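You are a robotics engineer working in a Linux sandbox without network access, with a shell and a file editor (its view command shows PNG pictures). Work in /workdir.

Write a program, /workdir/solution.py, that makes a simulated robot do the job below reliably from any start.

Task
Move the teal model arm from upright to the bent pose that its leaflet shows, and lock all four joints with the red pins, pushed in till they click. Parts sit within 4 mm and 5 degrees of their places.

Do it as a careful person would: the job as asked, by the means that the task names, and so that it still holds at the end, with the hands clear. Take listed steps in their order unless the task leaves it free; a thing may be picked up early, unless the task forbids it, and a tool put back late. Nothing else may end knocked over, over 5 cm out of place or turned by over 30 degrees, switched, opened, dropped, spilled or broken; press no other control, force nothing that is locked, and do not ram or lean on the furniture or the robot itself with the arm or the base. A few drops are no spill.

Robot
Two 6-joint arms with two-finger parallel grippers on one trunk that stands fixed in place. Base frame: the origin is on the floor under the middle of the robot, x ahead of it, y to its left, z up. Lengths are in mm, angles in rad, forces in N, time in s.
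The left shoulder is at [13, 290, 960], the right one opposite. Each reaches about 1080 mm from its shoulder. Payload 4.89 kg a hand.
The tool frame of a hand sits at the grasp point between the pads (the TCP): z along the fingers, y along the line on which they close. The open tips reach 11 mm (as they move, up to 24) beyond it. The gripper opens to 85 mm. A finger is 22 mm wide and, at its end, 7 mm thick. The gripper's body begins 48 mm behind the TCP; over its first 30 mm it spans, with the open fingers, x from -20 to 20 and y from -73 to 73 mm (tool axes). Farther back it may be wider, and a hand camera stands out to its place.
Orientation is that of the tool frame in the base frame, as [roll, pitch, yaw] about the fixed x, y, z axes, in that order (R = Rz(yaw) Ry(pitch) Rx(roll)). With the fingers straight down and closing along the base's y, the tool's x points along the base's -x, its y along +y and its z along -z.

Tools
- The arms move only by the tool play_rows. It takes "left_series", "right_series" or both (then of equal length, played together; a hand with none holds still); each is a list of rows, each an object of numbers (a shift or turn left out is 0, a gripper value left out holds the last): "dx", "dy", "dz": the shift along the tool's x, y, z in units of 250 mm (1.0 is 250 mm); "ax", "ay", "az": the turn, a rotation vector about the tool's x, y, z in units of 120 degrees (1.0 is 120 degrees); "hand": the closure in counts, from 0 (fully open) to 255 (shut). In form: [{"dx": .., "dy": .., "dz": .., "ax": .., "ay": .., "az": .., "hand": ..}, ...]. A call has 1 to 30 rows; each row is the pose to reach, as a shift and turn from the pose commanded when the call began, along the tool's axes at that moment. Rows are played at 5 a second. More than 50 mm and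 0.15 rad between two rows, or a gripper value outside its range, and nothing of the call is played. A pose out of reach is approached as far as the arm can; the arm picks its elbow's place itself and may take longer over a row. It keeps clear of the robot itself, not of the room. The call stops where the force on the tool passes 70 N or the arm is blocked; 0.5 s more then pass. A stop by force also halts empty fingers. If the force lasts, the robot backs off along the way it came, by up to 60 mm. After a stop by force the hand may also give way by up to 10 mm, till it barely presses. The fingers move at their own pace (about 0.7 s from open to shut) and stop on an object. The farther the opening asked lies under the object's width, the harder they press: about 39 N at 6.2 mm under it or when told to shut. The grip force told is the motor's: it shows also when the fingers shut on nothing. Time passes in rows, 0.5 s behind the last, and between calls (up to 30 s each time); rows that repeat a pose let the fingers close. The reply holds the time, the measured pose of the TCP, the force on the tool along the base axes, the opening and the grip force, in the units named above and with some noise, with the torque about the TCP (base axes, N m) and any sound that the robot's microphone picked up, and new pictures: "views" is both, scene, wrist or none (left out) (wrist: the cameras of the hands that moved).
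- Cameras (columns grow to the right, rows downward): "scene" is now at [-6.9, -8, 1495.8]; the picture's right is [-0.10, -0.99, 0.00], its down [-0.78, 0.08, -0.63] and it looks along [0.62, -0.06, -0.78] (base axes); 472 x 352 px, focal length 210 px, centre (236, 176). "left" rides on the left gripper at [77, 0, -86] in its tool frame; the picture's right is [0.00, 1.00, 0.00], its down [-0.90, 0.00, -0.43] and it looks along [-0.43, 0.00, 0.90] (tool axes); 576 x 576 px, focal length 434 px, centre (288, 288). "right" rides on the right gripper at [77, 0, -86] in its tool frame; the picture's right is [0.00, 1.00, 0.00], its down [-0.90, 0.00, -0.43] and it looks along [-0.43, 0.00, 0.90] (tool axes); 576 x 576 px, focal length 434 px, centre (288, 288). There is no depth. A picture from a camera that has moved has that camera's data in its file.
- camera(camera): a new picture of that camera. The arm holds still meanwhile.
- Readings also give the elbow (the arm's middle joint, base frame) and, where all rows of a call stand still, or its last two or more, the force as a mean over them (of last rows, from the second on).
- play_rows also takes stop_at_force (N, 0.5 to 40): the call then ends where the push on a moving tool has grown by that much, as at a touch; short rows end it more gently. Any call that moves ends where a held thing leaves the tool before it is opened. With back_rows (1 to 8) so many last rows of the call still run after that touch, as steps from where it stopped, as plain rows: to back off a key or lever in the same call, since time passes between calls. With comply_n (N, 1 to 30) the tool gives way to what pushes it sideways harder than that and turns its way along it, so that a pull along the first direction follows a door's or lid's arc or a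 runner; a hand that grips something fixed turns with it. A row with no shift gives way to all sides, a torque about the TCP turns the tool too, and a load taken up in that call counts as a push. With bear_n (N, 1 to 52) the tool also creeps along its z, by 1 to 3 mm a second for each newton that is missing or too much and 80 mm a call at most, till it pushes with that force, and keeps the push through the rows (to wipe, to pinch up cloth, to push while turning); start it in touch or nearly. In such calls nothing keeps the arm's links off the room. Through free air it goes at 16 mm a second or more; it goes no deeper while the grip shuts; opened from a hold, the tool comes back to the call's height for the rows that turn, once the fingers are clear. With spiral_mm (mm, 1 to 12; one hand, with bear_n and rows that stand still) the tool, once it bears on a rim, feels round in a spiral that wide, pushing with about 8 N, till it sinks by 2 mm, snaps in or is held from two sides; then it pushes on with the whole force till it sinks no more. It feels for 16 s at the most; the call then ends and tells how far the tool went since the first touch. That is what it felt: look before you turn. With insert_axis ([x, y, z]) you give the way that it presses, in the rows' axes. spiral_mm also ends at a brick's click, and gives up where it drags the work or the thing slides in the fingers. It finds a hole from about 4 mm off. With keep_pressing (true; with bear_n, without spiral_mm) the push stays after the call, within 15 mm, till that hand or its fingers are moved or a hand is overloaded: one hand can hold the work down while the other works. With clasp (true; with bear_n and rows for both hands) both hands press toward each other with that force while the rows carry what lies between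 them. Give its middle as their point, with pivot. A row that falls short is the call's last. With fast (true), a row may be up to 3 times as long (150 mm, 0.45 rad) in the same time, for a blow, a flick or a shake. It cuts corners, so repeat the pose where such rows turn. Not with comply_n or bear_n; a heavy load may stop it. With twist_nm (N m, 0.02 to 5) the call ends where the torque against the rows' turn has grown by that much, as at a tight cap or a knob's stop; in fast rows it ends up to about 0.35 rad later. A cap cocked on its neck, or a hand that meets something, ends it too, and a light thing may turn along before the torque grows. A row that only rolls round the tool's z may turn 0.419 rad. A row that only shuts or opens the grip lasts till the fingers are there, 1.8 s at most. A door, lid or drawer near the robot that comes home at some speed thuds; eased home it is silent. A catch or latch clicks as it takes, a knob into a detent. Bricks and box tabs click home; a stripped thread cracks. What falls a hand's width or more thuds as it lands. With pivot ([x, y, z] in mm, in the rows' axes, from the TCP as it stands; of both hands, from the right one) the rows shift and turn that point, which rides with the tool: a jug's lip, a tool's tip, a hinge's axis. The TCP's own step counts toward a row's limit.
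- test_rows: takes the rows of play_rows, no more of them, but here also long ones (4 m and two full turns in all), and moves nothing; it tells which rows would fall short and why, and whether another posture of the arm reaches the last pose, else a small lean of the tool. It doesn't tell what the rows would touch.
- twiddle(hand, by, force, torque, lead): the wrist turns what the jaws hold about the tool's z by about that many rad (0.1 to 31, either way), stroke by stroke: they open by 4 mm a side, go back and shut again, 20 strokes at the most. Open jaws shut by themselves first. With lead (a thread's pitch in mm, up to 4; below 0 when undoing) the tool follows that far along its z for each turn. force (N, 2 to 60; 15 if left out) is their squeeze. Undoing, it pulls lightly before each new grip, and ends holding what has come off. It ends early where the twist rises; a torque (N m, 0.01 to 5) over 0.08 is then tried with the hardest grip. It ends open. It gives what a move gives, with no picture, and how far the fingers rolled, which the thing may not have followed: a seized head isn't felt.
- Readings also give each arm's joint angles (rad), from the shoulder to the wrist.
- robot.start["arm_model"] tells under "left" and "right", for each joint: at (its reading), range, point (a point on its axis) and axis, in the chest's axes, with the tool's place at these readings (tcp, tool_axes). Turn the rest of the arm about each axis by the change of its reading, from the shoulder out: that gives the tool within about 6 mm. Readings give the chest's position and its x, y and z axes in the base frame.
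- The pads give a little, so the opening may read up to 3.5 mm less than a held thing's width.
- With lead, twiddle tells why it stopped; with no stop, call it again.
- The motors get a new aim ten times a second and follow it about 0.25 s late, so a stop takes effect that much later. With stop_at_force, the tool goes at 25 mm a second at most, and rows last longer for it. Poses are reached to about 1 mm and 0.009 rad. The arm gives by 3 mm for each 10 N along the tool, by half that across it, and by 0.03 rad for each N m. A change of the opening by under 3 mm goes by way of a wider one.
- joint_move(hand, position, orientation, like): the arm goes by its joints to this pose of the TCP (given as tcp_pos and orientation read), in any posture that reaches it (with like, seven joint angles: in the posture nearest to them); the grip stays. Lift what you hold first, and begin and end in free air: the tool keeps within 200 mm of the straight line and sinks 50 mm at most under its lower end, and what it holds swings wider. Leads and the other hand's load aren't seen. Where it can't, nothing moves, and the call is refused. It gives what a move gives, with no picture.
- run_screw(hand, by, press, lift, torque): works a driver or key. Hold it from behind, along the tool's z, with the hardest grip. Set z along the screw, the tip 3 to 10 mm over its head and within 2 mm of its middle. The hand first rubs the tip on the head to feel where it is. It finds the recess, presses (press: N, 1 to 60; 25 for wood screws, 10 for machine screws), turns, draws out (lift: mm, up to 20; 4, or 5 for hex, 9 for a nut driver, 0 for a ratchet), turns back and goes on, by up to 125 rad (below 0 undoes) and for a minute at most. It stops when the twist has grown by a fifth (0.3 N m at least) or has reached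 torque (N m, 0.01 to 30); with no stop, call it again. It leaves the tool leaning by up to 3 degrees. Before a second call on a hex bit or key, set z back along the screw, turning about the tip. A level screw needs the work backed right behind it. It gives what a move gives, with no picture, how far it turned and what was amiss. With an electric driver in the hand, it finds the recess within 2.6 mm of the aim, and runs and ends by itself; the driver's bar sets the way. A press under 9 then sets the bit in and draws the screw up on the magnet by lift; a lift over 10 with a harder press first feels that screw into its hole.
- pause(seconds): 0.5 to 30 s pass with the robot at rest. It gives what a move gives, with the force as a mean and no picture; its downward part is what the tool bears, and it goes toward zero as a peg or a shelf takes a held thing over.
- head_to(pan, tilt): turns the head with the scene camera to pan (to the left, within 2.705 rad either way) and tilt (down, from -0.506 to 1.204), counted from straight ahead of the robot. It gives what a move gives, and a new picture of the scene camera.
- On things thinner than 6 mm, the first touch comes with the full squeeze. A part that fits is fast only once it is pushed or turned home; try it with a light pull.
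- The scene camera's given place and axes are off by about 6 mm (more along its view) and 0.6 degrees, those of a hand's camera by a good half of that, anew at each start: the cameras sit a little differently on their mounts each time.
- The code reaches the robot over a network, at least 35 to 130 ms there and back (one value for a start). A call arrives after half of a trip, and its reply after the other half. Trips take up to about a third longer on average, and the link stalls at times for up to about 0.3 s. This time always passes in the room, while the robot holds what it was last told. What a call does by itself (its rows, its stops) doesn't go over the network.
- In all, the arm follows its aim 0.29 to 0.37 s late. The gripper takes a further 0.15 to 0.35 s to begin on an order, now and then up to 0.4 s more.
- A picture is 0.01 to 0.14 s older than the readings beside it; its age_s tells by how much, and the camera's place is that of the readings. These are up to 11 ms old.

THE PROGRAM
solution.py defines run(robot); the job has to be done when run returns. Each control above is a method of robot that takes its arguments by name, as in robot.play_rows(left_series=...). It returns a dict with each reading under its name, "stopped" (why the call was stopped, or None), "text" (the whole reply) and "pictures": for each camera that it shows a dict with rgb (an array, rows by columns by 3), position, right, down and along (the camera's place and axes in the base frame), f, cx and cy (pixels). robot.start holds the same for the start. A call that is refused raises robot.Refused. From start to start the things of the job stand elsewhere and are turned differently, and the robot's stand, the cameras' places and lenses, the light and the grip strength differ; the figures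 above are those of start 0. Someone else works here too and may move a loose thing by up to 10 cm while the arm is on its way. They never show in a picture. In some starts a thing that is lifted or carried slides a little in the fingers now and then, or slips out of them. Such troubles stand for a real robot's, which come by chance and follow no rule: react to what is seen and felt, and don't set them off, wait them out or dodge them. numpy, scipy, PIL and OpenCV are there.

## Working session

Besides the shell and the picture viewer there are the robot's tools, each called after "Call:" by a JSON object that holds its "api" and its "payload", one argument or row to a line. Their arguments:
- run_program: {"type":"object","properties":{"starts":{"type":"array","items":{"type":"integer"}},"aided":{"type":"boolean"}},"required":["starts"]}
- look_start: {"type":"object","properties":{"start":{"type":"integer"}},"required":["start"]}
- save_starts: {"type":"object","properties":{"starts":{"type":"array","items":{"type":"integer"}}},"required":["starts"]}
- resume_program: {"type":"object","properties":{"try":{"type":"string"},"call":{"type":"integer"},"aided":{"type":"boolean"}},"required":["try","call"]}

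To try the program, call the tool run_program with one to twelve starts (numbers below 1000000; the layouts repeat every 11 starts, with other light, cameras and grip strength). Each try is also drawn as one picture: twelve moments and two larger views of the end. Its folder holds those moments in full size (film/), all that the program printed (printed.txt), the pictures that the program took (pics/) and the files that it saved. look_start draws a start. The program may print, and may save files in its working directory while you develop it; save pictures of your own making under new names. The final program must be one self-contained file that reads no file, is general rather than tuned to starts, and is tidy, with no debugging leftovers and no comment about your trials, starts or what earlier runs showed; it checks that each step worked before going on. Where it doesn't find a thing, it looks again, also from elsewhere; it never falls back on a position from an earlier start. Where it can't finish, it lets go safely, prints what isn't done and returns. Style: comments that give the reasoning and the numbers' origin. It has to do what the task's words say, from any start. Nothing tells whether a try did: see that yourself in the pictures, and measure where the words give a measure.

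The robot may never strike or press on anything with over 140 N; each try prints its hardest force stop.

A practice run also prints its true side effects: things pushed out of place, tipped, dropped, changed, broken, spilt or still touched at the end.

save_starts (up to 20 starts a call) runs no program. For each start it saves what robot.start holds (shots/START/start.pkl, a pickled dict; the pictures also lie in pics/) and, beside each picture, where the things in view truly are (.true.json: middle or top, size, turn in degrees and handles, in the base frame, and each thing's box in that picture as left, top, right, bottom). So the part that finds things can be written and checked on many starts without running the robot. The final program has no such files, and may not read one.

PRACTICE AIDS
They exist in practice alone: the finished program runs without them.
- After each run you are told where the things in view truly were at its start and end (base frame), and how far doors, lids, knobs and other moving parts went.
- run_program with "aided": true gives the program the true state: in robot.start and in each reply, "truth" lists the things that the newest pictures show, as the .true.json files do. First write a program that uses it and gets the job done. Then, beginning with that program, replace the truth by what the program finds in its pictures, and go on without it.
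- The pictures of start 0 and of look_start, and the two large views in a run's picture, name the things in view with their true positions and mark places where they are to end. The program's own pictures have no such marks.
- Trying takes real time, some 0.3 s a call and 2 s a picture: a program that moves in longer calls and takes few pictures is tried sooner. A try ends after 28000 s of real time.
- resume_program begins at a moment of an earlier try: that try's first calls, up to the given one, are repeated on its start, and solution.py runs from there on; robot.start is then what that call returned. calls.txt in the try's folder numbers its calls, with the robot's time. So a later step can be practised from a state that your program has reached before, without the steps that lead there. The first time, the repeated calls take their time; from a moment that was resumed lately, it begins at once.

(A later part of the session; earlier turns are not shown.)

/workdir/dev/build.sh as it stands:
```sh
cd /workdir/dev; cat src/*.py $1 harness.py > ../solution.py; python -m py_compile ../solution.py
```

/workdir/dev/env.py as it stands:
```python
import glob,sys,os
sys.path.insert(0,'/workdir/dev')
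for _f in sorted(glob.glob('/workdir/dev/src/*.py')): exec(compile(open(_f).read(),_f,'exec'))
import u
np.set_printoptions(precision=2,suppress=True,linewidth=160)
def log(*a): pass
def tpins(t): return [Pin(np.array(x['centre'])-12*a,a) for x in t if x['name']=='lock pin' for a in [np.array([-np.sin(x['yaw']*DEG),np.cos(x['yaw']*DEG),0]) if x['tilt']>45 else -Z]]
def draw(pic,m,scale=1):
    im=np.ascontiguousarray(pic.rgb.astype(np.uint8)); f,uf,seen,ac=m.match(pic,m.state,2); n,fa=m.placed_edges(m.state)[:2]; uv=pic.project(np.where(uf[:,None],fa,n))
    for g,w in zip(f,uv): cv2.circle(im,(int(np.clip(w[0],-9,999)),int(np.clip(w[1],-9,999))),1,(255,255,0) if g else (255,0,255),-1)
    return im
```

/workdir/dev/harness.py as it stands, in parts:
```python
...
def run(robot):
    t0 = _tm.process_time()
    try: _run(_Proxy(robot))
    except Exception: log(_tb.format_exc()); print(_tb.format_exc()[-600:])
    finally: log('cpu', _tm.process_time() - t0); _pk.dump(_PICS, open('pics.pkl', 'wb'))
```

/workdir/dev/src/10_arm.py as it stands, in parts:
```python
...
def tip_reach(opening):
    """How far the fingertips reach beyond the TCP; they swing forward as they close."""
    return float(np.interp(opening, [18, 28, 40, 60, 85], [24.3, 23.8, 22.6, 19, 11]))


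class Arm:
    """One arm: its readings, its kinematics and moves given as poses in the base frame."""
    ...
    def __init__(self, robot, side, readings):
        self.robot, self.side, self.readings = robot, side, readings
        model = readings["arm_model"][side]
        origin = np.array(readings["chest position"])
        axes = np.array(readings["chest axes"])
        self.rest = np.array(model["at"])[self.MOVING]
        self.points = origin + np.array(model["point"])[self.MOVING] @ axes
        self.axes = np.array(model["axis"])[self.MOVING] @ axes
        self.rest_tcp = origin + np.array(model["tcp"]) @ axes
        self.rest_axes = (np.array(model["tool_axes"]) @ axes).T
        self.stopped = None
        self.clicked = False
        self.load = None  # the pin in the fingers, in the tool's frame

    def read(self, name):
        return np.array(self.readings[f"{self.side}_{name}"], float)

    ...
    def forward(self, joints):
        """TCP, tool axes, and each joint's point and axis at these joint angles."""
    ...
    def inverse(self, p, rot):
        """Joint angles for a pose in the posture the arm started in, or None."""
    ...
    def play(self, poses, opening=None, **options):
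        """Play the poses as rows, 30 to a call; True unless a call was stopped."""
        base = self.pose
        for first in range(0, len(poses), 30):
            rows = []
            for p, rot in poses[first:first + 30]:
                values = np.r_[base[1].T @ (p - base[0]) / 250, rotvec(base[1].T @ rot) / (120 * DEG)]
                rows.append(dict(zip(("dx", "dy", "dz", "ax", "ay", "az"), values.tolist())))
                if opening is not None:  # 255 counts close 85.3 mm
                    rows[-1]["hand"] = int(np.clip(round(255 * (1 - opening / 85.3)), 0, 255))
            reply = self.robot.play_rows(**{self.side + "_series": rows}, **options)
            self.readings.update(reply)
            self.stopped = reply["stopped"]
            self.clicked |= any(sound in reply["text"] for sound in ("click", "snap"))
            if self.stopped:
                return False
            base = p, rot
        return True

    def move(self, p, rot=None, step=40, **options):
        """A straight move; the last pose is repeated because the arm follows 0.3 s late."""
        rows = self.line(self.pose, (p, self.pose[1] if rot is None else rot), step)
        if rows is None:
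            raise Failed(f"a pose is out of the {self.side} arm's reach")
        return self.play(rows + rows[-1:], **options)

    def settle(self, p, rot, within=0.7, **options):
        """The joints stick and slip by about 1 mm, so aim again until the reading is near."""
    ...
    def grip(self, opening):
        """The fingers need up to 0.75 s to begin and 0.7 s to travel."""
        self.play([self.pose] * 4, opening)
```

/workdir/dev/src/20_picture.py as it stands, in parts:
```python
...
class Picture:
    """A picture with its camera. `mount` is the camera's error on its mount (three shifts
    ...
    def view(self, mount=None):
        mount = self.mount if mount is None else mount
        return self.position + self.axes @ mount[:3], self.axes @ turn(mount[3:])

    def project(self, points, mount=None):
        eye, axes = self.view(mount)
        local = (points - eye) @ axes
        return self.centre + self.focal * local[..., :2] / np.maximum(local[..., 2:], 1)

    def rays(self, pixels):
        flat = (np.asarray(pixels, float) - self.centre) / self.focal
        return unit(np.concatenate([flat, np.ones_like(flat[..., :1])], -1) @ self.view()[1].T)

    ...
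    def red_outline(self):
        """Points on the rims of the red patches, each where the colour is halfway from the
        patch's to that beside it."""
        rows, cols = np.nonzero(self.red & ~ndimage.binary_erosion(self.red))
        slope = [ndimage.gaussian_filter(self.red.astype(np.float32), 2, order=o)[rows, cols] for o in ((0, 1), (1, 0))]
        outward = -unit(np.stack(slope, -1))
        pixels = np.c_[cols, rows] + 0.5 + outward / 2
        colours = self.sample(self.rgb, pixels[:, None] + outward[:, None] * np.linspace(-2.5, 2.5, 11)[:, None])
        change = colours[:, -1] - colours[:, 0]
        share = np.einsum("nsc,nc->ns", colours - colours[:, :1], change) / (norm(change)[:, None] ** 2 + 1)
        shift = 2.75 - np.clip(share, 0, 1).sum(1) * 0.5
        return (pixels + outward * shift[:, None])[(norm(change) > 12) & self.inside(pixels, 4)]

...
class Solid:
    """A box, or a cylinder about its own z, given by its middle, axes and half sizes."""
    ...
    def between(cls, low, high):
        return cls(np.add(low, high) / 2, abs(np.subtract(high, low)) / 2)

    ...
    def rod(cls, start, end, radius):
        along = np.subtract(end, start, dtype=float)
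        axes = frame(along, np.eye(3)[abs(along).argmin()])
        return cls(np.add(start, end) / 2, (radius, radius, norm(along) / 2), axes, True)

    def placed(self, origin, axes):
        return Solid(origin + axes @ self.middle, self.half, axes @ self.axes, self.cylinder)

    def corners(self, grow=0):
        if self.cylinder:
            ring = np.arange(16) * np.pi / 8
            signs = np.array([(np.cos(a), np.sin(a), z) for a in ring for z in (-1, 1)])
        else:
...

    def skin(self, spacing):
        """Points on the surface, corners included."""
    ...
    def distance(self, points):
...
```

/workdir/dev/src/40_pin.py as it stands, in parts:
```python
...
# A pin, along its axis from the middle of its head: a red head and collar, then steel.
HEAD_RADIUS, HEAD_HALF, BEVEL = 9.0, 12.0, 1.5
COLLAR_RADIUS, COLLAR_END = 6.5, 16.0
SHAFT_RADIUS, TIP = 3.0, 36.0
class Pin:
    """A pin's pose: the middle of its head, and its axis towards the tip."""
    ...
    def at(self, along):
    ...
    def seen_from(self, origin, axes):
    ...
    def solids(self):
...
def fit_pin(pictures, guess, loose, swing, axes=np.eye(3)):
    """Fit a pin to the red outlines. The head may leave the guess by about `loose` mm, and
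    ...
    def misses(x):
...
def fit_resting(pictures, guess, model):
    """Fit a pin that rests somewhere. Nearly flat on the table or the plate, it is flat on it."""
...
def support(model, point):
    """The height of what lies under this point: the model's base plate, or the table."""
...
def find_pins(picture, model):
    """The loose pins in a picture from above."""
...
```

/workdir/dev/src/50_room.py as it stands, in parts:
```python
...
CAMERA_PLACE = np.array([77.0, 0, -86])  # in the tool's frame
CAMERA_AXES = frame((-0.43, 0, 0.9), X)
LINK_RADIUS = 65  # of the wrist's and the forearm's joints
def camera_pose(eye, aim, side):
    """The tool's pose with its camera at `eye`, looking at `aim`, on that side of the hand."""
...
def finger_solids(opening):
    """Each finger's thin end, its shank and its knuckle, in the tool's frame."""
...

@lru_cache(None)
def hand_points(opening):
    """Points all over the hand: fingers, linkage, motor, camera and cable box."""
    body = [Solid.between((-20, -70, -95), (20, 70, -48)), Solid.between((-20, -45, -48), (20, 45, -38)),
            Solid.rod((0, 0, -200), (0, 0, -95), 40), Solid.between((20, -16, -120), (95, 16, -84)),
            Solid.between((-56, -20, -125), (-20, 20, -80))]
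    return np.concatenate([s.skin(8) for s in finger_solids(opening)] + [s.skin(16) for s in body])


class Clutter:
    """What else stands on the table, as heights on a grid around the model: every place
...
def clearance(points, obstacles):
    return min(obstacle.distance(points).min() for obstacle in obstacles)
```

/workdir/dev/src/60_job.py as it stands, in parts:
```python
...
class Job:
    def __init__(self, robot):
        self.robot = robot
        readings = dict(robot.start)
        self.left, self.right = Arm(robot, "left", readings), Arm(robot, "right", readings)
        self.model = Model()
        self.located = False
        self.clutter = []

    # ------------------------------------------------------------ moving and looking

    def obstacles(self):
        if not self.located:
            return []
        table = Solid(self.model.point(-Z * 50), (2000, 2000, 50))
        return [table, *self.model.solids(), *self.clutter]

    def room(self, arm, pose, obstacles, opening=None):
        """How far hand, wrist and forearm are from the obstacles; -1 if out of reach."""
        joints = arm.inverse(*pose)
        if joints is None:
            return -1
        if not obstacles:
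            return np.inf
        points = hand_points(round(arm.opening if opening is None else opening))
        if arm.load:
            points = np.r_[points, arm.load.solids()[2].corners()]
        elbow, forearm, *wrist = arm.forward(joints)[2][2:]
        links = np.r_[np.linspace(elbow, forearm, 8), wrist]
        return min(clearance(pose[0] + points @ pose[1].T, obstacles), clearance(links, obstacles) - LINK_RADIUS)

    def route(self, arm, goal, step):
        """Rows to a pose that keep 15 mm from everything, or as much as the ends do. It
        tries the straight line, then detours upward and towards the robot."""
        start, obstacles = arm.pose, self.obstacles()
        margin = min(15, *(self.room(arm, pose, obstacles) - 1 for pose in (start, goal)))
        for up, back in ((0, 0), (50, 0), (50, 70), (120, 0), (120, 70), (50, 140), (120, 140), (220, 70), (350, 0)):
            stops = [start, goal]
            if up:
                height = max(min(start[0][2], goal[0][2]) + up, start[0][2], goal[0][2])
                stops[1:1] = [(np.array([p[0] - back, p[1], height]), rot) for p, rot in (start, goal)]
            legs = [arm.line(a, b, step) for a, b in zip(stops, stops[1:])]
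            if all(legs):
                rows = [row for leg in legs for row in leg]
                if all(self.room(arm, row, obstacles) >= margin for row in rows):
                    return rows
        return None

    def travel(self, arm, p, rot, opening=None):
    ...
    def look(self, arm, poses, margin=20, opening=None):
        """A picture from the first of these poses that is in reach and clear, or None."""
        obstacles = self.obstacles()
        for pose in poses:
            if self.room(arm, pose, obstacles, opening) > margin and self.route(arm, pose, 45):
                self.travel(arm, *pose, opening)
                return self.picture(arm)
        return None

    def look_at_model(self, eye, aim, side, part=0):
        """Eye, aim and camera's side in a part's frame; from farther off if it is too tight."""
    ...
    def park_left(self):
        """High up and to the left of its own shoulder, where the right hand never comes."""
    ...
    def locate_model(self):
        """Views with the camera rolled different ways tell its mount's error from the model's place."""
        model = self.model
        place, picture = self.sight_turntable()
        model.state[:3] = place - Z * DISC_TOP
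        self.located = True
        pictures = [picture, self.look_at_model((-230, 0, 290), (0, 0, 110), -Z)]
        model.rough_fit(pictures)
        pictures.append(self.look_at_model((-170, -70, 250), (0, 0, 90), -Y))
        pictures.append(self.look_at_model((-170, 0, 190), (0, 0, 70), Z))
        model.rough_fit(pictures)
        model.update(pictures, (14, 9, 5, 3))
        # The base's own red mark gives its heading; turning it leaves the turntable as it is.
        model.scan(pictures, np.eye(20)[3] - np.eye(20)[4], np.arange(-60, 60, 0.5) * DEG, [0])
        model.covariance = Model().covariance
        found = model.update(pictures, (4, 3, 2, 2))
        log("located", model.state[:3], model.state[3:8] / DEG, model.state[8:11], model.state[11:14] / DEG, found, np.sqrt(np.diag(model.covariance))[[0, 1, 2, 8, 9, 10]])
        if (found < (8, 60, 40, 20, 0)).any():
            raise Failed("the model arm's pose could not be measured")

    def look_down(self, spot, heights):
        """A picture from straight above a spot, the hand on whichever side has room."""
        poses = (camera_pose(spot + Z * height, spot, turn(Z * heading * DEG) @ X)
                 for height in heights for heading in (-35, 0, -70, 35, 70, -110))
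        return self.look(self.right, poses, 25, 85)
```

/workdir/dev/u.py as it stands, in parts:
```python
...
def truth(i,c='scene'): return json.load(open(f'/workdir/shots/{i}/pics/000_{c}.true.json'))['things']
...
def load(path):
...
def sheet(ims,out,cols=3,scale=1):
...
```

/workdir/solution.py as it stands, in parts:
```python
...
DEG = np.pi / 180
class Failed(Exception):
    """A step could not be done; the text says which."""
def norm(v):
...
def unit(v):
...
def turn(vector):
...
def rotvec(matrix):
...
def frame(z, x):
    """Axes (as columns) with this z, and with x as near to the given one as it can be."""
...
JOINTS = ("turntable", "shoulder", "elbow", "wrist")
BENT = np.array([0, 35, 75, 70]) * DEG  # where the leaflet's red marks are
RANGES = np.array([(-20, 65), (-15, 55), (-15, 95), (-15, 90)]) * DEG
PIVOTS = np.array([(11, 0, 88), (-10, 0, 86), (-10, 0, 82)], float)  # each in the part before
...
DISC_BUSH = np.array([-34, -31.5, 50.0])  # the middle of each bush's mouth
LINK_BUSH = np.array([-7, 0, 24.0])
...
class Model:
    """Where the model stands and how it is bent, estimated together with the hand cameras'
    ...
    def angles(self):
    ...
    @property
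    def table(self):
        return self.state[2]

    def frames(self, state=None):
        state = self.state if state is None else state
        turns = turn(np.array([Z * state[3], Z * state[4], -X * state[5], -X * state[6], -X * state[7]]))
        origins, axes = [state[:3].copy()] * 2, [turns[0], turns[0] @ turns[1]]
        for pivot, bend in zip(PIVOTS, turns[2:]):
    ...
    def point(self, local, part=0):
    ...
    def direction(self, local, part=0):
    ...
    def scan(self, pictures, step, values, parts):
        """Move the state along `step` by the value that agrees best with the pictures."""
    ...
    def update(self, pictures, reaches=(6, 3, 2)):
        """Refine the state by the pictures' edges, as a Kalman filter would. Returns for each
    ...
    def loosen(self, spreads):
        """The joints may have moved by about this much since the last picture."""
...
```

```bash
cd /workdir/dev; python - <<'E'
def sub(f,*pairs):
    s=open(f).read()
    for a,b in pairs:
        assert a in s,(f,a); s=s.replace(a,b)
    open(f,'w').write(s)
sub('src/20_picture.py',("shift = 2.75 - np.clip(share, 0, 1).sum(1) * 0.5","shift = 3.2 - np.clip(share, 0, 1).sum(1) * 0.5  # 2.75 px, and 0.45 for the rim's shade"))
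sub('src/40_pin.py',("9.0, 12.0, 1.5","9.0, 12.0, 2.0"))
sub('src/10_arm.py',('''self.clicked |= any(sound in reply["text"] for sound in ("click", "snap"))''','''self.snapped |= "snap" in reply["text"]'''),("self.clicked = False\n","self.snapped = False  # the microphone's word for a pin's click\n"))
sub('src/50_room.py',('''@lru_cache(None)
def hand_points(opening):
    """Points all over the hand: fingers, linkage, motor, camera and cable box."""
    body = [Solid.between((-20, -70, -95), (20, 70, -48)), Solid.between((-20, -45, -48), (20, 45, -38)),
            Solid.rod((0, 0, -200), (0, 0, -95), 40), Solid.between((20, -16, -120), (95, 16, -84)),
            Solid.between((-56, -20, -125), (-20, 20, -80))]
    return np.concatenate([s.skin(8) for s in finger_solids(opening)] + [s.skin(16) for s in body])
''','''# The rest of the hand: linkage, motor, camera and cable box.
HAND_BODY = [Solid.between((-20, -45, -48), (20, 45, -38)), Solid.between((-20, -72, -95), (20, 72, -48)),
             Solid.rod((0, 0, -200), (0, 0, -95), 40), Solid.between((20, -16, -120), (95, 16, -84)),
             Solid.between((-56, -20, -125), (-20, 20, -80))]


@lru_cache(None)
def finger_points(opening):
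    return np.concatenate([solid.skin(8) for solid in finger_solids(opening)])


@lru_cache(None)
def hand_points(opening):
    return np.concatenate([finger_points(opening)] + [solid.skin(16) for solid in HAND_BODY])


def arm_solids(arm):
    """A hand with its wrist and forearm, for the other arm to keep clear of."""
    pose = arm.pose
    joints = [*arm.forward(arm.read("joint angles")[arm.MOVING])[2][2:], pose[0] - pose[1][:, 2] * 180]
    return ([solid.placed(*pose) for solid in finger_solids(arm.opening) + HAND_BODY]
            + [Solid.rod(a, b, LINK_RADIUS - 10) for a, b in zip(joints, joints[1:])])
'''),('''    return min(obstacle.distance(points).min() for obstacle in obstacles)
''','''    """The least distance from points to obstacles; beyond 40 mm only a lower bound."""
    middle = points.mean(0)
    extent = norm(points - middle).max()
    least = np.inf
    for obstacle in obstacles:
        bound = obstacle.distance(middle) - extent if isinstance(obstacle, Solid) else 0
        least = min(least, bound if bound > 40 + LINK_RADIUS else obstacle.distance(points).min())
    return least


def grasp_pose(pin, outward, slant, camera, shift, depth, opening):
    """The tool's pose for gripping a pin's head from the side `outward`. The fingers lean by
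    `slant` so that they point towards the tip; the camera is on the tip's side (1) or the
    other (-1). The pads' lowest corner passes the axis by `depth`, and the stretch of the
    axis that they cover has its middle `shift` from the head's."""
    outward = frame(pin.axis, outward)[:, 0]
    z = np.sin(slant) * pin.axis - np.cos(slant) * outward
    x = np.cos(slant) * pin.axis + np.sin(slant) * outward
    slope, way = np.tan(max(abs(slant), 1e-6)), np.copysign(1, slant)
    covered = (-depth * slope, min(depth / slope, 22 / np.cos(slant) - depth * slope))  # pads are 22 wide
    corner = pin.at(shift - way * np.mean(covered)) - outward * depth
    return corner + way * 11 * x - tip_reach(min(opening, 18)) * z, frame(z, x * camera)


def holding(load, pin, outward):
    """The tool's pose that puts its load where `pin` is, with the hand on the side `outward`."""
    rot = frame(pin.axis, -outward) @ frame(load.axis, Z).T
    return pin.head - rot @ load.head, rot


def backed(pose, distance):
    return pose[0] - pose[1][:, 2] * distance, pose[1]
'''.replace("tip_reach(min(opening, 18))","tip_reach(18)").replace("shift, depth, opening):","shift, depth):")))
sub('src/60_job.py',('''        self.clutter = []
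''','''        self.clutter = []  # obstacles other than the model and the table
        self.views, self.loose = [], []  # the latest pictures of the table, and the pins in them
        self.misses = []  # where picking a pin has failed
'''),('''    def obstacles(self):
        if not self.located:
            return []
        table = Solid(self.model.point(-Z * 50), (2000, 2000, 50))
        return [table, *self.model.solids(), *self.clutter]
''','''    def table(self):
        return Solid(self.model.point(-Z * 50), (2000, 2000, 50))

    def obstacles(self, arm):
        other = arm_solids(self.left if arm is self.right else self.right)
        return other + ([self.table(), *self.model.solids(), *self.clutter] if self.located else [])
'''),("        if not obstacles:\n            return np.inf\n",""),("arm.pose, self.obstacles()","arm.pose, self.obstacles(arm)"),("obstacles = self.obstacles()","obstacles = self.obstacles(arm)"),
("(-170, 0, 190), (0, 0, 70), Z)","(-150, 0, 260), (0, 0, 70), Z)"))
s=open('src/60_job.py').read(); i=s.index("    def look_down"); open('src/60_job.py','w').write(s[:i])
E
cat > src/62_bend.py <<'E'
    # ------------------------------------------------------------ bending a joint

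    def watch(self, joint, aside=0):
        """Bring the right camera in front of a joint, clear of the left hand's work."""
        model = self.model
        aim = (model.frames()[0][joint + 1] - model.state[:3]) @ model.frames()[1][0]
        aim += [(0, 0, 85), (0, 15, 30), (0, 30, 10), (0, 10, -10)][joint]
        return self.look_at_model(aim + (-240, -60 + aside, 130 if joint == 0 else 80), aim, -Z)

    def measure(self, joint, picture):
        """Update the model from a picture; True if it shows this joint's link well."""
        model = self.model
        span = np.arange(*RANGES[joint], 0.75 * DEG) - model.angles[joint]
        model.scan([picture], np.eye(20)[4 + joint], span, range(joint + 1, 5))
        model.loosen(1.5 * DEG)
        found = model.update([picture], (9, 5, 3, 2))
        log("measure", joint, model.angles / DEG, found, model.state[:3])
        return found[joint + 1] >= 20

    def joint_error(self, joint):
        for aside in (0, 60, -70):
            if self.measure(joint, self.watch(joint, aside)):
                return BENT[joint] - self.model.angles[joint]
        raise Failed(f"the {JOINTS[joint]}'s angle could not be seen")

    def take_hold(self, joint):
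        """Pinch the model across its thickness, on a part that this joint moves and the next
        does not: a dial beside its link, or the palm. The hand leans so that it stays above
        and clear of the model all through the swing."""
        part, tips, lean, thickness = ((2, (0, 29, 86), 35, 8), (2, (0, 29, 86), 35, 8),
                                       (3, (0, -23.5, 88), -75, 8), (4, (0, -15, 56), -120, 14))[joint]
        arm, opening = self.left, thickness + 18
        out, side = (self.model.direction(turn(-X * lean * DEG) @ v, part) for v in (Z, Y))
        pose = backed((self.model.point(tips, part), frame(-out, side)), tip_reach(thickness))
        self.travel(arm, *backed(pose, 70), opening)
        arm.move(*backed(pose, 25))
        arm.settle(*backed(pose, 25), within=1.5)
        if arm.move(*pose, stop_at_force=8) and arm.settle(*pose, within=1, stop_at_force=8):
            arm.grip(0)
        return thickness - 4 < arm.opening < thickness + 3

    def swing(self, joint, angle):
        """Carry the gripped part round its joint. Friction takes under 20 N at these levers."""
        pivot = self.model.point(0 * Z, joint + 1)
        axis = self.model.direction(-X if joint else Z, joint + 1)
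        p, rot = self.left.pose
        turns = [turn(axis * a) for a in np.linspace(0, angle, int(abs(angle) / 0.06) + 2)[1:]]
        rows = [(pivot + t @ (p - pivot), t @ rot) for t in turns]
        return self.left.play(rows + rows[-1:], stop_at_force=35)

    def let_go(self):
        arm = self.left
        arm.grip(min(arm.opening + 18, 32))
        arm.move(*backed(arm.pose, 70), stop_at_force=15)

    def bend(self, joint):
        """Bring a joint to its red mark. A pin finds the hole behind its bush if the joint is
        within 1.2 degrees: that is 1 mm at the turntable's bush, and half of it at the others."""
        for attempt in range(5):
            if abs(self.joint_error(joint)) < (0.8 if attempt < 2 else 1.2) * DEG:
                return self.park_left()
            if self.take_hold(joint):
                for _ in range(6):
                    error = BENT[joint] - self.model.angles[joint]
                    if abs(error) < 0.35 * DEG:
                        break
                    # Stop short of the mark at first, to come up to it from one side.
                    step = error - np.copysign(3 * DEG, error) if abs(error) > 8 * DEG else error
                    free = self.swing(joint, step)
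                    self.model.state[4 + joint] += step * free
                    if not self.measure(joint, self.picture(self.right)) or not free:
                        break
            self.let_go()
        raise Failed(f"the {JOINTS[joint]} did not come to its mark")

E
cat > src/64_fetch.py <<'E'
    # ------------------------------------------------------------ fetching a pin

    def look_down(self, spot, heights):
        """A picture from straight above a spot, the hand on whichever side has room."""
        spot = np.r_[spot[:2], self.model.table]
        poses = (camera_pose(spot + Z * height, spot, turn(Z * heading * DEG) @ X)
                 for height in heights for heading in (-35, 0, -70, 35, 70, -110))
        return self.look(self.right, poses, 25, 85)

    def note(self, picture):
        """Add a picture of the table to what is known of it; returns the pins that it shows."""
        if picture is None:
            return []
        pins = find_pins(picture, self.model)
        self.views.append(picture)
        self.loose = pins + [old for old in self.loose if all(norm(old.head - new.head) > 14 for new in pins)]
        self.clutter = [Clutter(self.model, self.views, self.loose)]
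        log("pins", *[(p.head.round(1).tolist(), p.axis.round(2).tolist(), round(float(p.match), 2)) for p in pins])
        return pins

    def survey(self):
        """Look over the table: beside the model first, then all round it until a pin shows."""
        self.views, self.loose = [], []
        spots = ((-70, -160), (60, -190), (-130, 0), (-40, -340), (60, -90), (-70, 130), (70, 130), (110, 0))
        for count, spot in enumerate(spots):
            self.note(self.look_down(self.model.point((*spot, 0)), (290, 350, 430)))
            if self.loose and count >= 1:
                return
        raise Failed("no loose pin was found")

    def around(self, pin):
        """What the fingers must miss near this pin, the table aside."""
        others = [s for other in self.loose if norm(other.head - pin.head) > 8 for s in other.solids()]
        return [*self.model.solids(), *self.clutter, *others]

    def plan_grasp(self, pin):
        """The best way to lift a pin, as (score, pose, opening), or None if the fingers do not
        fit. Room counts up to 4 mm; every departure from a deep, centred, upright grip costs."""
        if abs(pin.axis[2]) > 0.7:  # it stands: come slanting down from the robot's side
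            sides = [(abs(a) / 60, turn(Z * a * DEG) @ -X) for a in (0, -30, 30, -60, 60, 90)]
            slants = [(0, np.copysign(50 * DEG, -pin.axis[2]))]
        else:
            sides = [(abs(a) / 10, turn(pin.axis * a * DEG) @ Z) for a in (0, -7, 7, -13, 13)]
            slants = [(abs(a) / 20, a * DEG) for a in (0, -15, 15, -30, 30)]
        choices = itertools.product(sides, slants, ((0, 1), (0.1, -1)),
                                    [(abs(s) / 6, s) for s in (0, -4, 4, -8, 8, 11)],
                                    ((0, 7.5), (0.8, 5), (1.6, 3.3)), ((0, 30), (1, 23)))
        near, table, best = self.around(pin), [self.table()], None
        for cost, (*how, opening) in sorted(((sum(c for c, _ in choice), [v for _, v in choice]) for choice in choices),
                                            key=lambda item: item[0]):
            if best and 4 - cost <= best[0]:
                break
            pose = grasp_pose(pin, *how)
            fingers = pose[0] + finger_points(opening) @ pose[1].T
            if clearance(fingers, table) < 1.2:
                continue
            gap = clearance(fingers, near)
            if gap < 1.3 or best and min(gap, 4) - cost <= best[0]:
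                continue
            gap = min(gap, *(self.room(self.right, backed(pose, back), near, opening) for back in (0, 10, 25)),
                      self.room(self.right, backed(pose, 50), near, opening) - 6)
            if gap >= 1.3 and (not best or min(gap, 4) - cost > best[0]):
                best = min(gap, 4) - cost, pose, opening
        return best

    def choose_pin(self):
        """The pin that is easiest to lift, measured from close above; None if it has gone."""
        def ease(pin):
            plan = self.plan_grasp(pin)
            return (plan[0] if plan else -5) - 3 * sum(norm(pin.head - miss) < 12 for miss in self.misses)

        self.survey()
        return self.look_closer(max(self.loose, key=ease))

    def look_closer(self, pin):
        pins = self.note(self.look_down(pin.head, (170, 210, 260, 330)))
        nearest = min(pins, key=lambda p: norm(p.head - pin.head), default=None)
        if nearest is None or norm((nearest.head - pin.head)[:2]) > 40:
            self.misses.append(pin.head)
            return None
        return nearest

    def roll_clear(self, pin):
        """A pin lies too near to something for a finger to pass: set the shut fingertips on its
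        head and roll it towards the side with more room. It goes half as far as they do."""
        arm, near = self.right, self.around(pin)
        across = unit(np.cross(Z, pin.axis))

        def width(way):
            steps = np.arange(10, 60, 2)
            free = [clearance(np.array([pin.at(s) + way * step - Z * 3 for s in (-10, 0, 10)]), near) > 1 for step in steps]
            return np.argmin(free + [False])

        way = max((across, -across), key=width)
        for lead, slant, camera in itertools.product((6, 2, -2, -5), (0, 20, -20), (1, -1)):
            rot = frame(turn(across * slant * DEG) @ -Z, way * camera)
            start = backed((pin.head + Z * (HEAD_RADIUS + 7 * abs(np.sin(slant * DEG))) - way * lead, rot), tip_reach(0))
            stroke = way * 2 * (lead + 9)  # until the pin is 2 mm from the tips' trailing edge
            if all(self.room(arm, (start[0] + shift, rot), near, 0) > least
                   for shift, least in ((0, 1.3), (stroke, 1.3), (-rot[:, 2] * 20, 1.3), (-rot[:, 2] * 50, 7))):
                break
        else:
            self.misses.append(pin.head)
            return
        log("roll", way, lead, slant)
        self.travel(arm, *backed(start, 50), 0)
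        if arm.move(*backed(start, 3), stop_at_force=5) and arm.settle(*backed(start, 3), stop_at_force=5):
            arm.play([arm.pose] * 6, bear_n=4)
            arm.move(arm.pose[0] + stroke, step=2, bear_n=4)
        arm.move(*backed(arm.pose, 50))

    def pick(self, pin, plan, allowed):
        """Grip a pin by the pose that `plan` gives for it, after a last look from 50 mm off;
        it may have moved by `allowed` mm. True if it is in the fingers."""
        arm = self.right
        pose, opening = plan(pin)
        self.travel(arm, *backed(pose, 50), opening)
        picture = self.picture(arm)
        seen = fit_resting([picture], pin, self.model)
        if seen.match < 0.4:
            seen = min(find_pins(picture, self.model), key=lambda p: norm(p.head - pin.head), default=seen)
        log("pick", pin.head, seen.head, seen.axis, seen.match, "open", opening, "tool z", pose[1][:, 2])
        if seen.match < 0.3 or norm(seen.head - pin.head) > allowed or seen.axis @ pin.axis < 0.9:
            self.misses.append(pin.head)
            return False
        pose = plan(seen)[0]
        arm.move(*backed(pose, 40))
        # Aim sideways while the tips are still above the head, then sink, ready to stop.
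        if (arm.move(*backed(pose, 20), stop_at_force=6) and arm.settle(*backed(pose, 20), stop_at_force=6)
                and arm.move(*backed(pose, 1), step=4, stop_at_force=6)):
            arm.settle(*pose, within=0.9, stop_at_force=6)
        if norm(arm.pose[0] - pose[0]) < 3.5:
            arm.grip(0)
        if self.holds():
            # The pads centre the head and set it square to their line of closing.
            held = seen.seen_from(*arm.pose)
            arm.load = Pin(held.head * (1, 0, 1), held.axis * (1, 0, 1))
            out = Z if abs(seen.axis[2]) > 0.7 or allowed > 10 else -arm.pose[1][:, 2]
            arm.move(arm.pose[0] + out * 55, step=12, stop_at_force=15)
            return self.holds()
        self.misses.append(pin.head)
        arm.grip(opening)
        arm.move(*backed(arm.pose, 50))
        return False

    def holds(self):
        """The opening reads up to 3.5 mm under the head's 18 mm."""
        arm = self.right
        if 14 < arm.opening < 20.5 and "left the tool" not in (arm.stopped or ""):
            return True
        arm.load = None
        return False

    def lay_out(self):
        """Lay the held pin on the free table in front of the model, pointing at it if the grip
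        allows. Returns where it lies, or None if it was lost on the way."""
        arm, model = self.right, self.model
        obstacles = [*model.solids(), *self.clutter,
                     *(s for pin in self.loose if norm(pin.head - self.taken) > 8 for s in pin.solids())]
        for way, spot in itertools.product((X, -X), ((-145, -10), (-145, 30), (-145, -50), (-145, 70), (-145, -90))):
            pin = Pin(model.point((*spot, HEAD_RADIUS)), model.direction(way))
            pose = holding(arm.load, pin, Z)
            if all(self.room(arm, p, obstacles, 32) > 8 for p in (pose, self.slanted(Pin(pin.head, model.direction(X)))[0])):
                break
        else:
            raise Failed("no free place to lay a pin")
        self.travel(arm, pose[0] + Z * 45, pose[1])
        if not self.holds():
            return None
        if arm.move(pose[0] + Z * 8, pose[1], stop_at_force=4) and self.holds():
            arm.move(pose[0] - Z * 3, pose[1], step=1.5, stop_at_force=3)
        lost = not self.holds()
        arm.load = None
        arm.grip(34)
        arm.move(arm.pose[0] + Z * 50)
        return None if lost else pin

    @staticmethod
    def slanted(pin):
        """The grip for setting a pin. At 50 degrees the hand stays off the model for the level
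        pins and the wrist off the table for the upright one, and the camera sees pin and bush."""
        return grasp_pose(pin, Z, 50 * DEG, 1, -1.5, 7.5), 32

    def fetch_pin(self):
        """End with a pin in the slanted grip. Loose pins point any way, so each is first lifted
        from above and laid out where that grip has room."""
        for _ in range(8):
            pin = self.choose_pin()
            plan = pin and self.plan_grasp(pin)
            for _ in range(4):
                if plan or not pin:
                    break
                self.roll_clear(pin)
                self.loose = [other for other in self.loose if norm(other.head - pin.head) > 8]
                self.views = []
                pin = self.look_closer(pin)
                plan = pin and self.plan_grasp(pin)
            if not plan:
                continue
            _, (p, rot), opening = plan
            self.taken = pin.head
            if not self.pick(pin, lambda seen: ((p + seen.head - pin.head, rot), opening), 4):
                continue
            laid = self.lay_out()
            if laid and laid.axis @ self.model.direction(X) > 0 and self.pick(laid, self.slanted, 30):
                return
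        raise Failed("no pin could be picked up")

E
cat > src/66_set.py <<'E'
    # ------------------------------------------------------------ setting a pin

    def outward(self, joint):
        """The side of a pin on which the hand stands: in front of the upright one, else above."""
        return Z if joint else self.model.direction(-X)

    def aimed(self, joint, short):
        """The tool's pose with the held pin in line with its bush, `short` mm from home."""
        seat = self.model.seat(joint)
        return holding(self.right.load, Pin(seat.at(-short), seat.axis), self.outward(joint))

    def short_of_home(self, joint, pin):
        seat = self.model.seat(joint)
        return (seat.head - pin.head) @ seat.axis

    def check_load(self):
        """Measure bush and pin in one picture, as the pin may have slid between the pads."""
        arm = self.right
        picture = self.picture(arm)
        self.model.loosen(0.3 * DEG)
        found = self.model.update([picture], (4, 2, 2))
        pose = arm.pose
        seen = fit_pin([picture], arm.load.placed(*pose), (2, 0.4, 2), (0.1, 0.01, 0.1), pose[1])
        held = seen.seen_from(*pose)
        log("load", arm.load.head, arm.load.axis, "seen", held.head, held.axis, seen.match, "tip", held.at(TIP) - arm.load.at(TIP), found, self.model.angles / DEG)
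        if seen.match > 0.3 and norm(held.at(TIP) - arm.load.at(TIP)) > 2:
            arm.load = held

    def insert(self, joint):
        """Push the held pin into its bush. True if it is in far enough to stay there."""
        arm, shaft = self.right, TIP - COLLAR_END
        self.travel(arm, *self.aimed(joint, shaft + 35))
        arm.snapped = False
        for _ in range(3):
            if not self.holds():
                return False
            arm.move(*self.aimed(joint, shaft + 8), stop_at_force=6)
            if not self.holds():
                return False
            self.check_load()
            arm.settle(*self.aimed(joint, shaft + 3), within=0.6, stop_at_force=6)
            if not self.holds():
                return False
            # The catch takes about 9 N, and the arm gives 2.5 mm for each 10 N.
            arm.move(*self.aimed(joint, -6), step=2, stop_at_force=16)
            if not arm.snapped and self.holds():
                inward = arm.pose[1].T @ self.model.seat(joint).axis
                arm.play([arm.pose] * 3, bear_n=18, spiral_mm=4, insert_axis=inward.tolist())
            if not self.holds():
                return arm.snapped
            short = self.short_of_home(joint, arm.load.placed(*arm.pose))
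            log("pushed", short, arm.snapped)
            if arm.snapped or short < 5:
                return True
            arm.move(arm.pose[0] - self.model.seat(joint).axis * (shaft + 10 - short), step=4)
        return False

    def seen_in_bush(self, joint):
        """How far the pin in this bush is from home, by a picture; None if there is none."""
        picture, seat = self.picture(self.right), self.model.seat(joint)
        axes = frame(seat.axis, self.outward(joint))
        fits = [fit_pin([picture], Pin(seat.at(-short), seat.axis), (0.7, 0.7, 4), (0.04, 0.04, 0.01), axes)
                for short in (0, 6, 12)]
        best = max(fits, key=lambda fit: fit.match)
        log("bush", joint, (best.head - seat.head) @ axes, best.match)
        return self.short_of_home(joint, best) if best.match > 0.35 else None

    def press_home(self, joint, short):
        """Push on the head's end with the leading edge of the shut fingertips."""
        arm, seat = self.right, self.model.seat(joint)
        rot = grasp_pose(seat, self.outward(joint), 50 * DEG, 1, 0, 7.5)[1]
        home = seat.at(-HEAD_HALF) - rot @ (11, 0, tip_reach(0))
        before = home - seat.axis * (short + 10)
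        arm.move(before - seat.axis * 20, rot, opening=0)
        arm.move(before, rot)
        arm.settle(before, rot, within=1)
        arm.move(home + seat.axis * 8, rot, step=2, stop_at_force=22)
        arm.move(before - seat.axis * 5, rot)
        arm.move(*backed(arm.pose, 30), opening=34)

    def lock(self, joint):
        """Fetch a pin and set it in this joint, until it has been heard or seen to be home."""
        arm = self.right
        for _ in range(5):
            self.fetch_pin()
            if not self.insert(joint) and arm.load:
                self.lay_out()
                self.bend(joint)
                continue
            arm.load = None
            arm.grip(30)
            arm.move(*backed(arm.pose, 45))
            if self.confirm(joint):
                self.model.pinned.append(joint)
                return
        raise Failed(f"the {JOINTS[joint]}'s pin did not go home")

    def confirm(self, joint):
        arm = self.right
        for pressed in range(4):
            short = self.seen_in_bush(joint)
            if short is None:
                return arm.snapped
            if short < 1.5 and (arm.snapped or pressed):
                return True
            self.press_home(joint, max(short, 0))
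        raise Failed(f"the {JOINTS[joint]}'s pin is in its bush but will not go home")

    # ------------------------------------------------------------ the whole job

    def work(self):
        # Away from the middle first: the left hand starts between the head and the model.
        self.left.move(self.left.pose[0] + (-30, 60, 10))
        self.park_left()
        self.locate_model()
        for joint in range(4):
            self.bend(joint)
            self.lock(joint)
        picture = self.look_at_model((-270, 30, 220), (0, 50, 100), -Z)
        self.model.loosen(1 * DEG)
        self.model.update([picture])
        log("end", self.model.angles / DEG)


def run(robot):
    job = Job(robot)
    try:
        job.work()
    except (Failed, robot.Refused) as reason:
        print("Not done:", reason)
        raise
E
cat > mock.py <<'E'
"""kinematic stand-in for the robot with a flat-colour renderer"""
from env import *
import env,time,copy
def cast(s,eye,rays):
    o=(eye-s.middle)@s.axes; d=rays@s.axes; d=np.where(abs(d)<1e-9,1e-9,d)
    a,b=(-s.half-o)/d,(s.half-o)/d; lo,hi=np.minimum(a,b),np.maximum(a,b)
    if s.cylinder:
        A=(d[:,:2]**2).sum(1);B=d[:,:2]@o[:2];D=B*B-A*(o[:2]@o[:2]-s.half[0]**2); r=np.sqrt(np.maximum(D,0))
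        t0=np.maximum((-B-r)/A,lo[:,2]); t1=np.where(D>0,np.minimum((-B+r)/A,hi[:,2]),-1)
    else: t0,t1=lo.max(1),hi.min(1)
    return np.where((t0<t1)&(t0>0),t0,np.inf)
T_,G_,R_,D_,S_=(30,95,100),(130,126,118),(165,35,30),(35,33,33),(150,145,148)
class Mock:
    class Refused(Exception): pass
    def __init__(s,i,seed=0):
        s.rng=np.random.default_rng(seed+i); st=u.start(i); s.start=st; s.S={k:v for k,v in st.items() if k not in('pictures','arm_model')}
        s.arms={h:Arm(None,h,dict(st)) for h in('left','right')}
        for a in s.arms.values(): a.readings=s.S
        s.m=Model(); s.m.state[:5]=655,-5,720,0,45*DEG
        T={(t['name'],tuple(t['centre'])):t for c in('scene','right','left') for t in u.truth(i,c)}.values()
        s.pins=tpins(T)+([Pin(np.array([690,-105,729.]),X)] if i==3 else []); h=[t for t in T if t['name']=='pin holder'][0]
        s.holder=Solid(h['centre'],np.array(h['size'])/2,turn(Z*h['yaw']*DEG)); s.leaf=Solid((871,-293,853),(1,210,153),turn(Y*30*DEG))
        s.tab=Solid.between((455,-587,690),(995,208,720)); s.wall=[Solid.between((0,-650,0),(1000,-600,2000)),Solid.between((1000,-650,0),(1050,900,2000)),Solid.between((350,215,700),(990,900,762))]
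        s.mount={h:s.rng.normal(size=6)*([2]*3+[.004]*3) for h in('left','right','scene')}; s.held=None; s.part=None; s.home=[]; s.worst={}; s.t=0
    def shapes(s):
        L=[(s.tab,(160,143,118)),(s.holder,(95,93,95)),(s.leaf,(160,153,142))]; O,A=s.m.frames(); B=Solid.between; rod=Solid.rod
        def add(k,sol,c): L.append((sol.placed(O[k],A[k]),c))
        add(0,B((-70,-70,0),(70,70,8)),S_); add(0,rod(Z*8,Z*38.6,54.6),D_); add(0,B((-55.7,-1.9,28),(-50,1.9,38)),R_)
        add(1,rod(Z*38.6,Z*47,54.7),T_); add(1,B((26,-30,47),(33,30,80)),T_); add(1,B((-54,-1.9,46),(-42,1.9,47.1)),R_); add(1,rod(DISC_BUSH-Z*4,DISC_BUSH,7.45),S_)
        for k,p in enumerate(PIVOTS):
            add(k+1,rod(p+X*6,p+X*14,36),G_); add(k+1,B((5.9,-1.9,-35.4),(7,1.9,-27)).placed(p,turn(-X*BENT[k+1])),R_)
            add(k+2,B((-4,-15.8,0),(4,15.8,43 if k==2 else 50)),T_); add(k+2,rod(-X*4,X*4,15.8),T_); add(k+2,rod(-X*6.2,X*0,10.45),D_); add(k+2,rod(LINK_BUSH,Z*24,7.45),S_)
        add(4,B((-7,-27,43),(7,27,58)),D_)
        for p in s.pins: L+=[(rod(p.at(-11),p.at(10),9),R_),(rod(p.at(-12),p.at(11),8),R_),(p.solids()[1],R_),(p.solids()[2],S_)]
        for a in s.arms.values(): L+=[(x.placed(*a.pose),D_) for x in finger_solids(a.opening)+HAND_BODY[:3]]
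        return L
    def shot(s,c):
        if c=='scene': return s.start['pictures']['scene']
        p,R=s.arms[c].pose; A=R@frame(CAMERA_AXES[:,2],Y); d=dict(position=p+R@CAMERA_PLACE,right=A[:,0],down=A[:,1],along=A[:,2],f=434,cx=288,cy=288,rgb=np.zeros((576,576,3),np.uint8))
        pic=Picture(d,s.mount[c]); rays=pic.rays(np.stack(np.meshgrid(np.arange(576),np.arange(576)),-1)+.5); eye,ax=pic.view(); z=np.full((576,576),np.inf); im=np.full((576,576,3),(160,150,155),np.float32)
        for sol,col in s.shapes():
            C=sol.corners(.5); dep=(C-eye)@ax[:,2]
            if dep.max()<1: continue
            uv=pic.project(C); lo,hi=(np.clip(uv.min(0)-2,0,576).astype(int),np.clip(uv.max(0)+2,0,576).astype(int)) if dep.min()>1 else ((0,0),(576,576))
            w=np.s_[lo[1]:hi[1],lo[0]:hi[0]]; r=rays[w]
            if r.size: t=cast(sol,eye,r.reshape(-1,3)).reshape(r.shape[:2]); k=t<z[w]; z[w][k]=t[k]; im[w][k]=col
        d['rgb']=np.clip(cv2.GaussianBlur(im,(0,0),.7)+s.rng.normal(size=im.shape),0,255).astype(np.uint8); return d
    def camera(s,camera): return dict(pictures={camera:s.shot(camera)},stopped=None,text='')
    def head_to(s,pan,tilt): return s.camera('scene')
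    def pause(s,seconds): return dict(s.S,text='',stopped=None)
    def setp(s,h,p,R):
        q=s.arms[h].inverse(p,R)
        if q is None: s.worst['unreachable '+h]=(p.round(),R[:,2].round(2),R[:,0].round(2))
        else:
            if abs(q[5]-s.S[h+'_joint angles'][6])>1: s.worst['roll jump']=p
            s.S[h+'_joint angles']=np.insert(q,2,0).tolist()
        s.S[h+'_tcp_pos']=p.round(2).tolist(); s.S[h+'_orientation']=Rotation.from_matrix(R).as_euler('xyz').tolist()
        if h=='right' and s.held: n=s.held[1].placed(p,R); s.held[0].head,s.held[0].axis=n.head,n.axis
    def play_rows(s,left_series=None,right_series=None,stop_at_force=None,bear_n=None,**k):
        h='left' if left_series else 'right'; a=s.arms[h]; rows=left_series or right_series; p0,R0=a.pose; text='';stop=None; err=s.rng.normal(size=3)*.4*(abs(rows[-1]['dx'])+abs(rows[-1]['dy'])+abs(rows[-1]['dz'])>1e-6); prev=p0,R0
        assert len(rows)<=30
        for r in rows:
            p=p0+R0@[r['dx'],r['dy'],r['dz']]*250; R=R0@turn(np.array([r['ax'],r['ay'],r['az']])*120*DEG)
            if norm(p-prev[0])>50 or norm(rotvec(R@prev[1].T))>.15: raise s.Refused('step')
            step=p-prev[0]; prev=p,R; p=p+err; s.t+=.2
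            if h=='right' and s.held and stop_at_force:
                n=s.held[1].placed(p,R)
                if n.head[2]<728.9 and step[2]<0: p=p+Z*(729-n.head[2]); stop='force changed'
                for j in range(4):
                    t=s.m.seat(j); sh=(t.head-n.head)@t.axis; off=norm(np.cross(n.at(TIP)-t.head,t.axis))
                    if off<8 and abs(sh)<20 and step@t.axis>0:
                        if off>2: p=p-t.axis*(20-sh); stop='force changed'; s.worst['missed']=off
                        elif sh<=0: p=p+t.axis*sh; stop='force changed'; text='heard: snap'; s.home.append(j); s.worst[f'off{j}']=round(off,1)
            if bear_n and h=='right' and a.opening<5:
                pin=min(s.pins,key=lambda q:norm(q.head-p)); pin.head=pin.head+step*(.5,.5,0); pin.head[2]=support(s.m,pin.head)+9
            old=a.pose; s.setp(h,p,R)
            if h=='left' and s.part:
                j=1 if s.part==2 and 0 in s.home else 0 if s.part==2 else s.part-1
                s.m.state[4+j]+=rotvec(R@old[1].T)@s.m.direction(-X if j else Z,j+1)*.97
            if 'hand' in r and (r is rows[-1] or len(rows)>4): s.hand(h,85.3*(1-r['hand']/255))
            pts=p+hand_points(round(a.opening))@R.T; links=a.forward(a.read('joint angles')[a.MOVING])[2][2:]
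            pinned=[x for q in s.pins if not(s.held and q is s.held[0]) and not (h=='right' and norm(q.head-p)<45) for x in q.solids()]
            sol=s.m.solids()
            if h=='left' and s.part: sol=[x for x in sol if x.distance(p+R[:,2]*20)>3]
            for name,ob in (('model',sol),('holder',[s.holder]),('leaf',[s.leaf]),('table',[s.tab]),('room',s.wall),('pins',pinned),('arm',arm_solids(s.arms['left' if h=='right' else 'right']))):
                if ob: c=min(clearance(pts,ob),clearance(links,ob)-65); key=h[0]+' '+name; s.worst[key]=min(s.worst.get(key,999),round(float(c),1))
            if stop: break
        s.S['t']=s.t=s.t+.6; return dict(s.S,text=text,stopped=stop)
    def hand(s,h,w):
        a=s.arms[h]; p,R=a.pose
        if w<10 and a.opening>w+5:
            if h=='right' and not s.held:
                for pin in s.pins:
                    l=pin.seen_from(p,R)
                    if abs(l.head[0])<22 and abs(l.head[1])<a.opening/2-8 and 5<l.head[2]<30 and a.opening>18: s.held=pin,Pin(l.head*(1,0,1),l.axis*(1,0,1))
            if h=='left':
                for k in (2,3,4):
                    if s.m.parts[k][2].placed(*[v[k] for v in s.m.frames()]).distance(p+R[:,2]*21)<1: s.part=k
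        if h=='right' and s.held:
            if w<18: w=17.7
            else:
                pin=s.held[0]; s.held=None
                if pin.head[2]<745: pin.head[2]=729; pin.axis=unit(pin.axis*(1,1,0))
        if h=='left' and s.part:
            if w<15: w=14 if s.part==4 else 8
            else: s.part=None
        s.S[h+'_grip_width']=w
if __name__=='__main__':
    for i in map(int,sys.argv[1:]):
        os.makedirs(f'/workdir/runs/mock{i}_',exist_ok=True); os.chdir(f'/workdir/runs/mock{i}_'); G={}
        exec(compile(open('/workdir/solution.py').read(),'solution.py','exec'),G); M=Mock(i); t=time.time(); G['run'](M)
        print(i,'home',M.home,'q',M.m.angles/DEG,'t',int(M.t),'real',int(time.time()-t),{k:v for k,v in M.worst.items() if not isinstance(v,float) or v<25},flush=True)
E
sh build.sh; timeout 550 python mock.py 0; grep -v '^#' ../runs/mock0_/log.txt | cut -c1-250 | head -50
```

```text
Traceback (most recent call last):
  File "/workdir/dev/mock.py", line 2, in <module>
    from env import *
  File "/workdir/dev/env.py", line 3, in <module>
    for _f in sorted(glob.glob('/workdir/dev/src/*.py')): exec(compile(open(_f).read(),_f,'exec'))
                                                               ~~~~~~~^^^^^^^^^^^^^^^^^^^^^^^^^^^
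  File "/workdir/dev/src/62_bend.py", line 3
    def watch(self, joint, aside=0):
IndentationError: unexpected indent
grep: ../runs/mock0_/log.txt: No such file or directory
```

```bash
cd /workdir/dev; python - <<'E'
s=open('env.py').read()
s=s.replace("for _f in sorted(glob.glob('/workdir/dev/src/*.py')): exec(compile(open(_f).read(),_f,'exec'))","open('/tmp/all.py','w').write(''.join(open(_f).read() for _f in sorted(glob.glob('/workdir/dev/src/*.py')))); exec(compile(open('/tmp/all.py').read(),'/tmp/all.py','exec'))")
open('env.py','w').write(s)
E
sh build.sh; timeout 550 python mock.py 0; grep -v '^#' ../runs/mock0_/log.txt | cut -c1-250 | head -50
```

```text
Not done: the model arm's pose could not be measured
Traceback (most recent call last):
  File "solution.py", line 1370, in run
    try: _run(_Proxy(robot))
         ~~~~^^^^^^^^^^^^^^^
  File "solution.py", line 1332, in run
    job.work()
    ~~~~~~~~^^
  File "solution.py", line 1319, in work
    self.locate_model()
    ~~~~~~~~~~~~~~~~~^^
  File "solution.py", line 920, in locate_model
    raise Failed("the model arm's pose could not be measured")
Failed: the model arm's pose could not be measured

0 home [] q [45.  0.  0.  0.] t 15 real 10 {'r model': 16.3}
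located [693.02, 2.52, 648.77] [5.25, 11.91, 2.44, -7.67, 4.19] [-2.18, -2.24, -15.65] [0.35, 0.85, 0.39] [10, 24, 23, 31, 27] [0.81, 0.38, 0.79, 0.66, 0.73, 1.12]
Traceback (most recent call last):
  File "solution.py", line 1370, in run
    try: _run(_Proxy(robot))
         ~~~~^^^^^^^^^^^^^^^
  File "solution.py", line 1332, in run
    job.work()
    ~~~~~~~~^^
  File "solution.py", line 1319, in work
    self.locate_model()
    ~~~~~~~~~~~~~~~~~^^
  File "solution.py", line 920, in locate_model
    raise Failed("the model arm's pose could not be measured")
Failed: the model arm's pose could not be measured

cpu 12.63
```

```bash
cd /workdir/dev; wc -l src/*; sed -i 's/print(_tb.format_exc()\[-600:\])/print(_tb.format_exc()[-120:])/' harness.py; python -c "
import u
P=u.run('mock0'); u.sheet([p['rgb'] for p in P[1:]],'../pics/a.png',4,.6)"; grep '^#' ../runs/mock0_/log.txt | cut -c1-120
```

```text
   47 src/00_head.py
  127 src/10_arm.py
  131 src/20_picture.py
  242 src/30_model.py
  129 src/40_pin.py
  115 src/50_room.py
  130 src/60_job.py
   75 src/62_bend.py
  208 src/64_fetch.py
  131 src/66_set.py
 1335 total
#1 t=1 l work<run 3 [561.96, 143.72, 1056.45] F [-0.3, -0.3, 0.3] w 84.9  
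#2 t=3 l travel<park_left<work 8 [470.55, 349.73, 1080.14] F [-0.3, -0.3, 0.3] w 84.9  
#3 pic 0 scene sight_turntable<locate_model<work 
#4 t=6 r travel<sight_turntable<locate_model 9 [524.56, -120.86, 990.46] F [0.3, 0.0, 0.2] w 85.4  
#5 pic 1 right sight_turntable<locate_model<work 
#6 t=8 r travel<look_at_model<locate_model 9 [503.4, -4.79, 967.59] F [0.3, 0.0, 0.2] w 84.97  
#7 pic 2 right look_at_model<locate_model<work 
#8 t=12 r travel<look_at_model<locate_model 15 [582.4, 0.76, 839.2] F [0.3, 0.0, 0.2] w 84.97  
#9 pic 3 right look_at_model<locate_model<work 
#10 t=15 r travel<look_at_model<locate_model 15 [575.41, 8.66, 808.84] F [0.3, 0.0, 0.2] w 84.97  
#11 pic 4 right look_at_model<locate_model<work 
```

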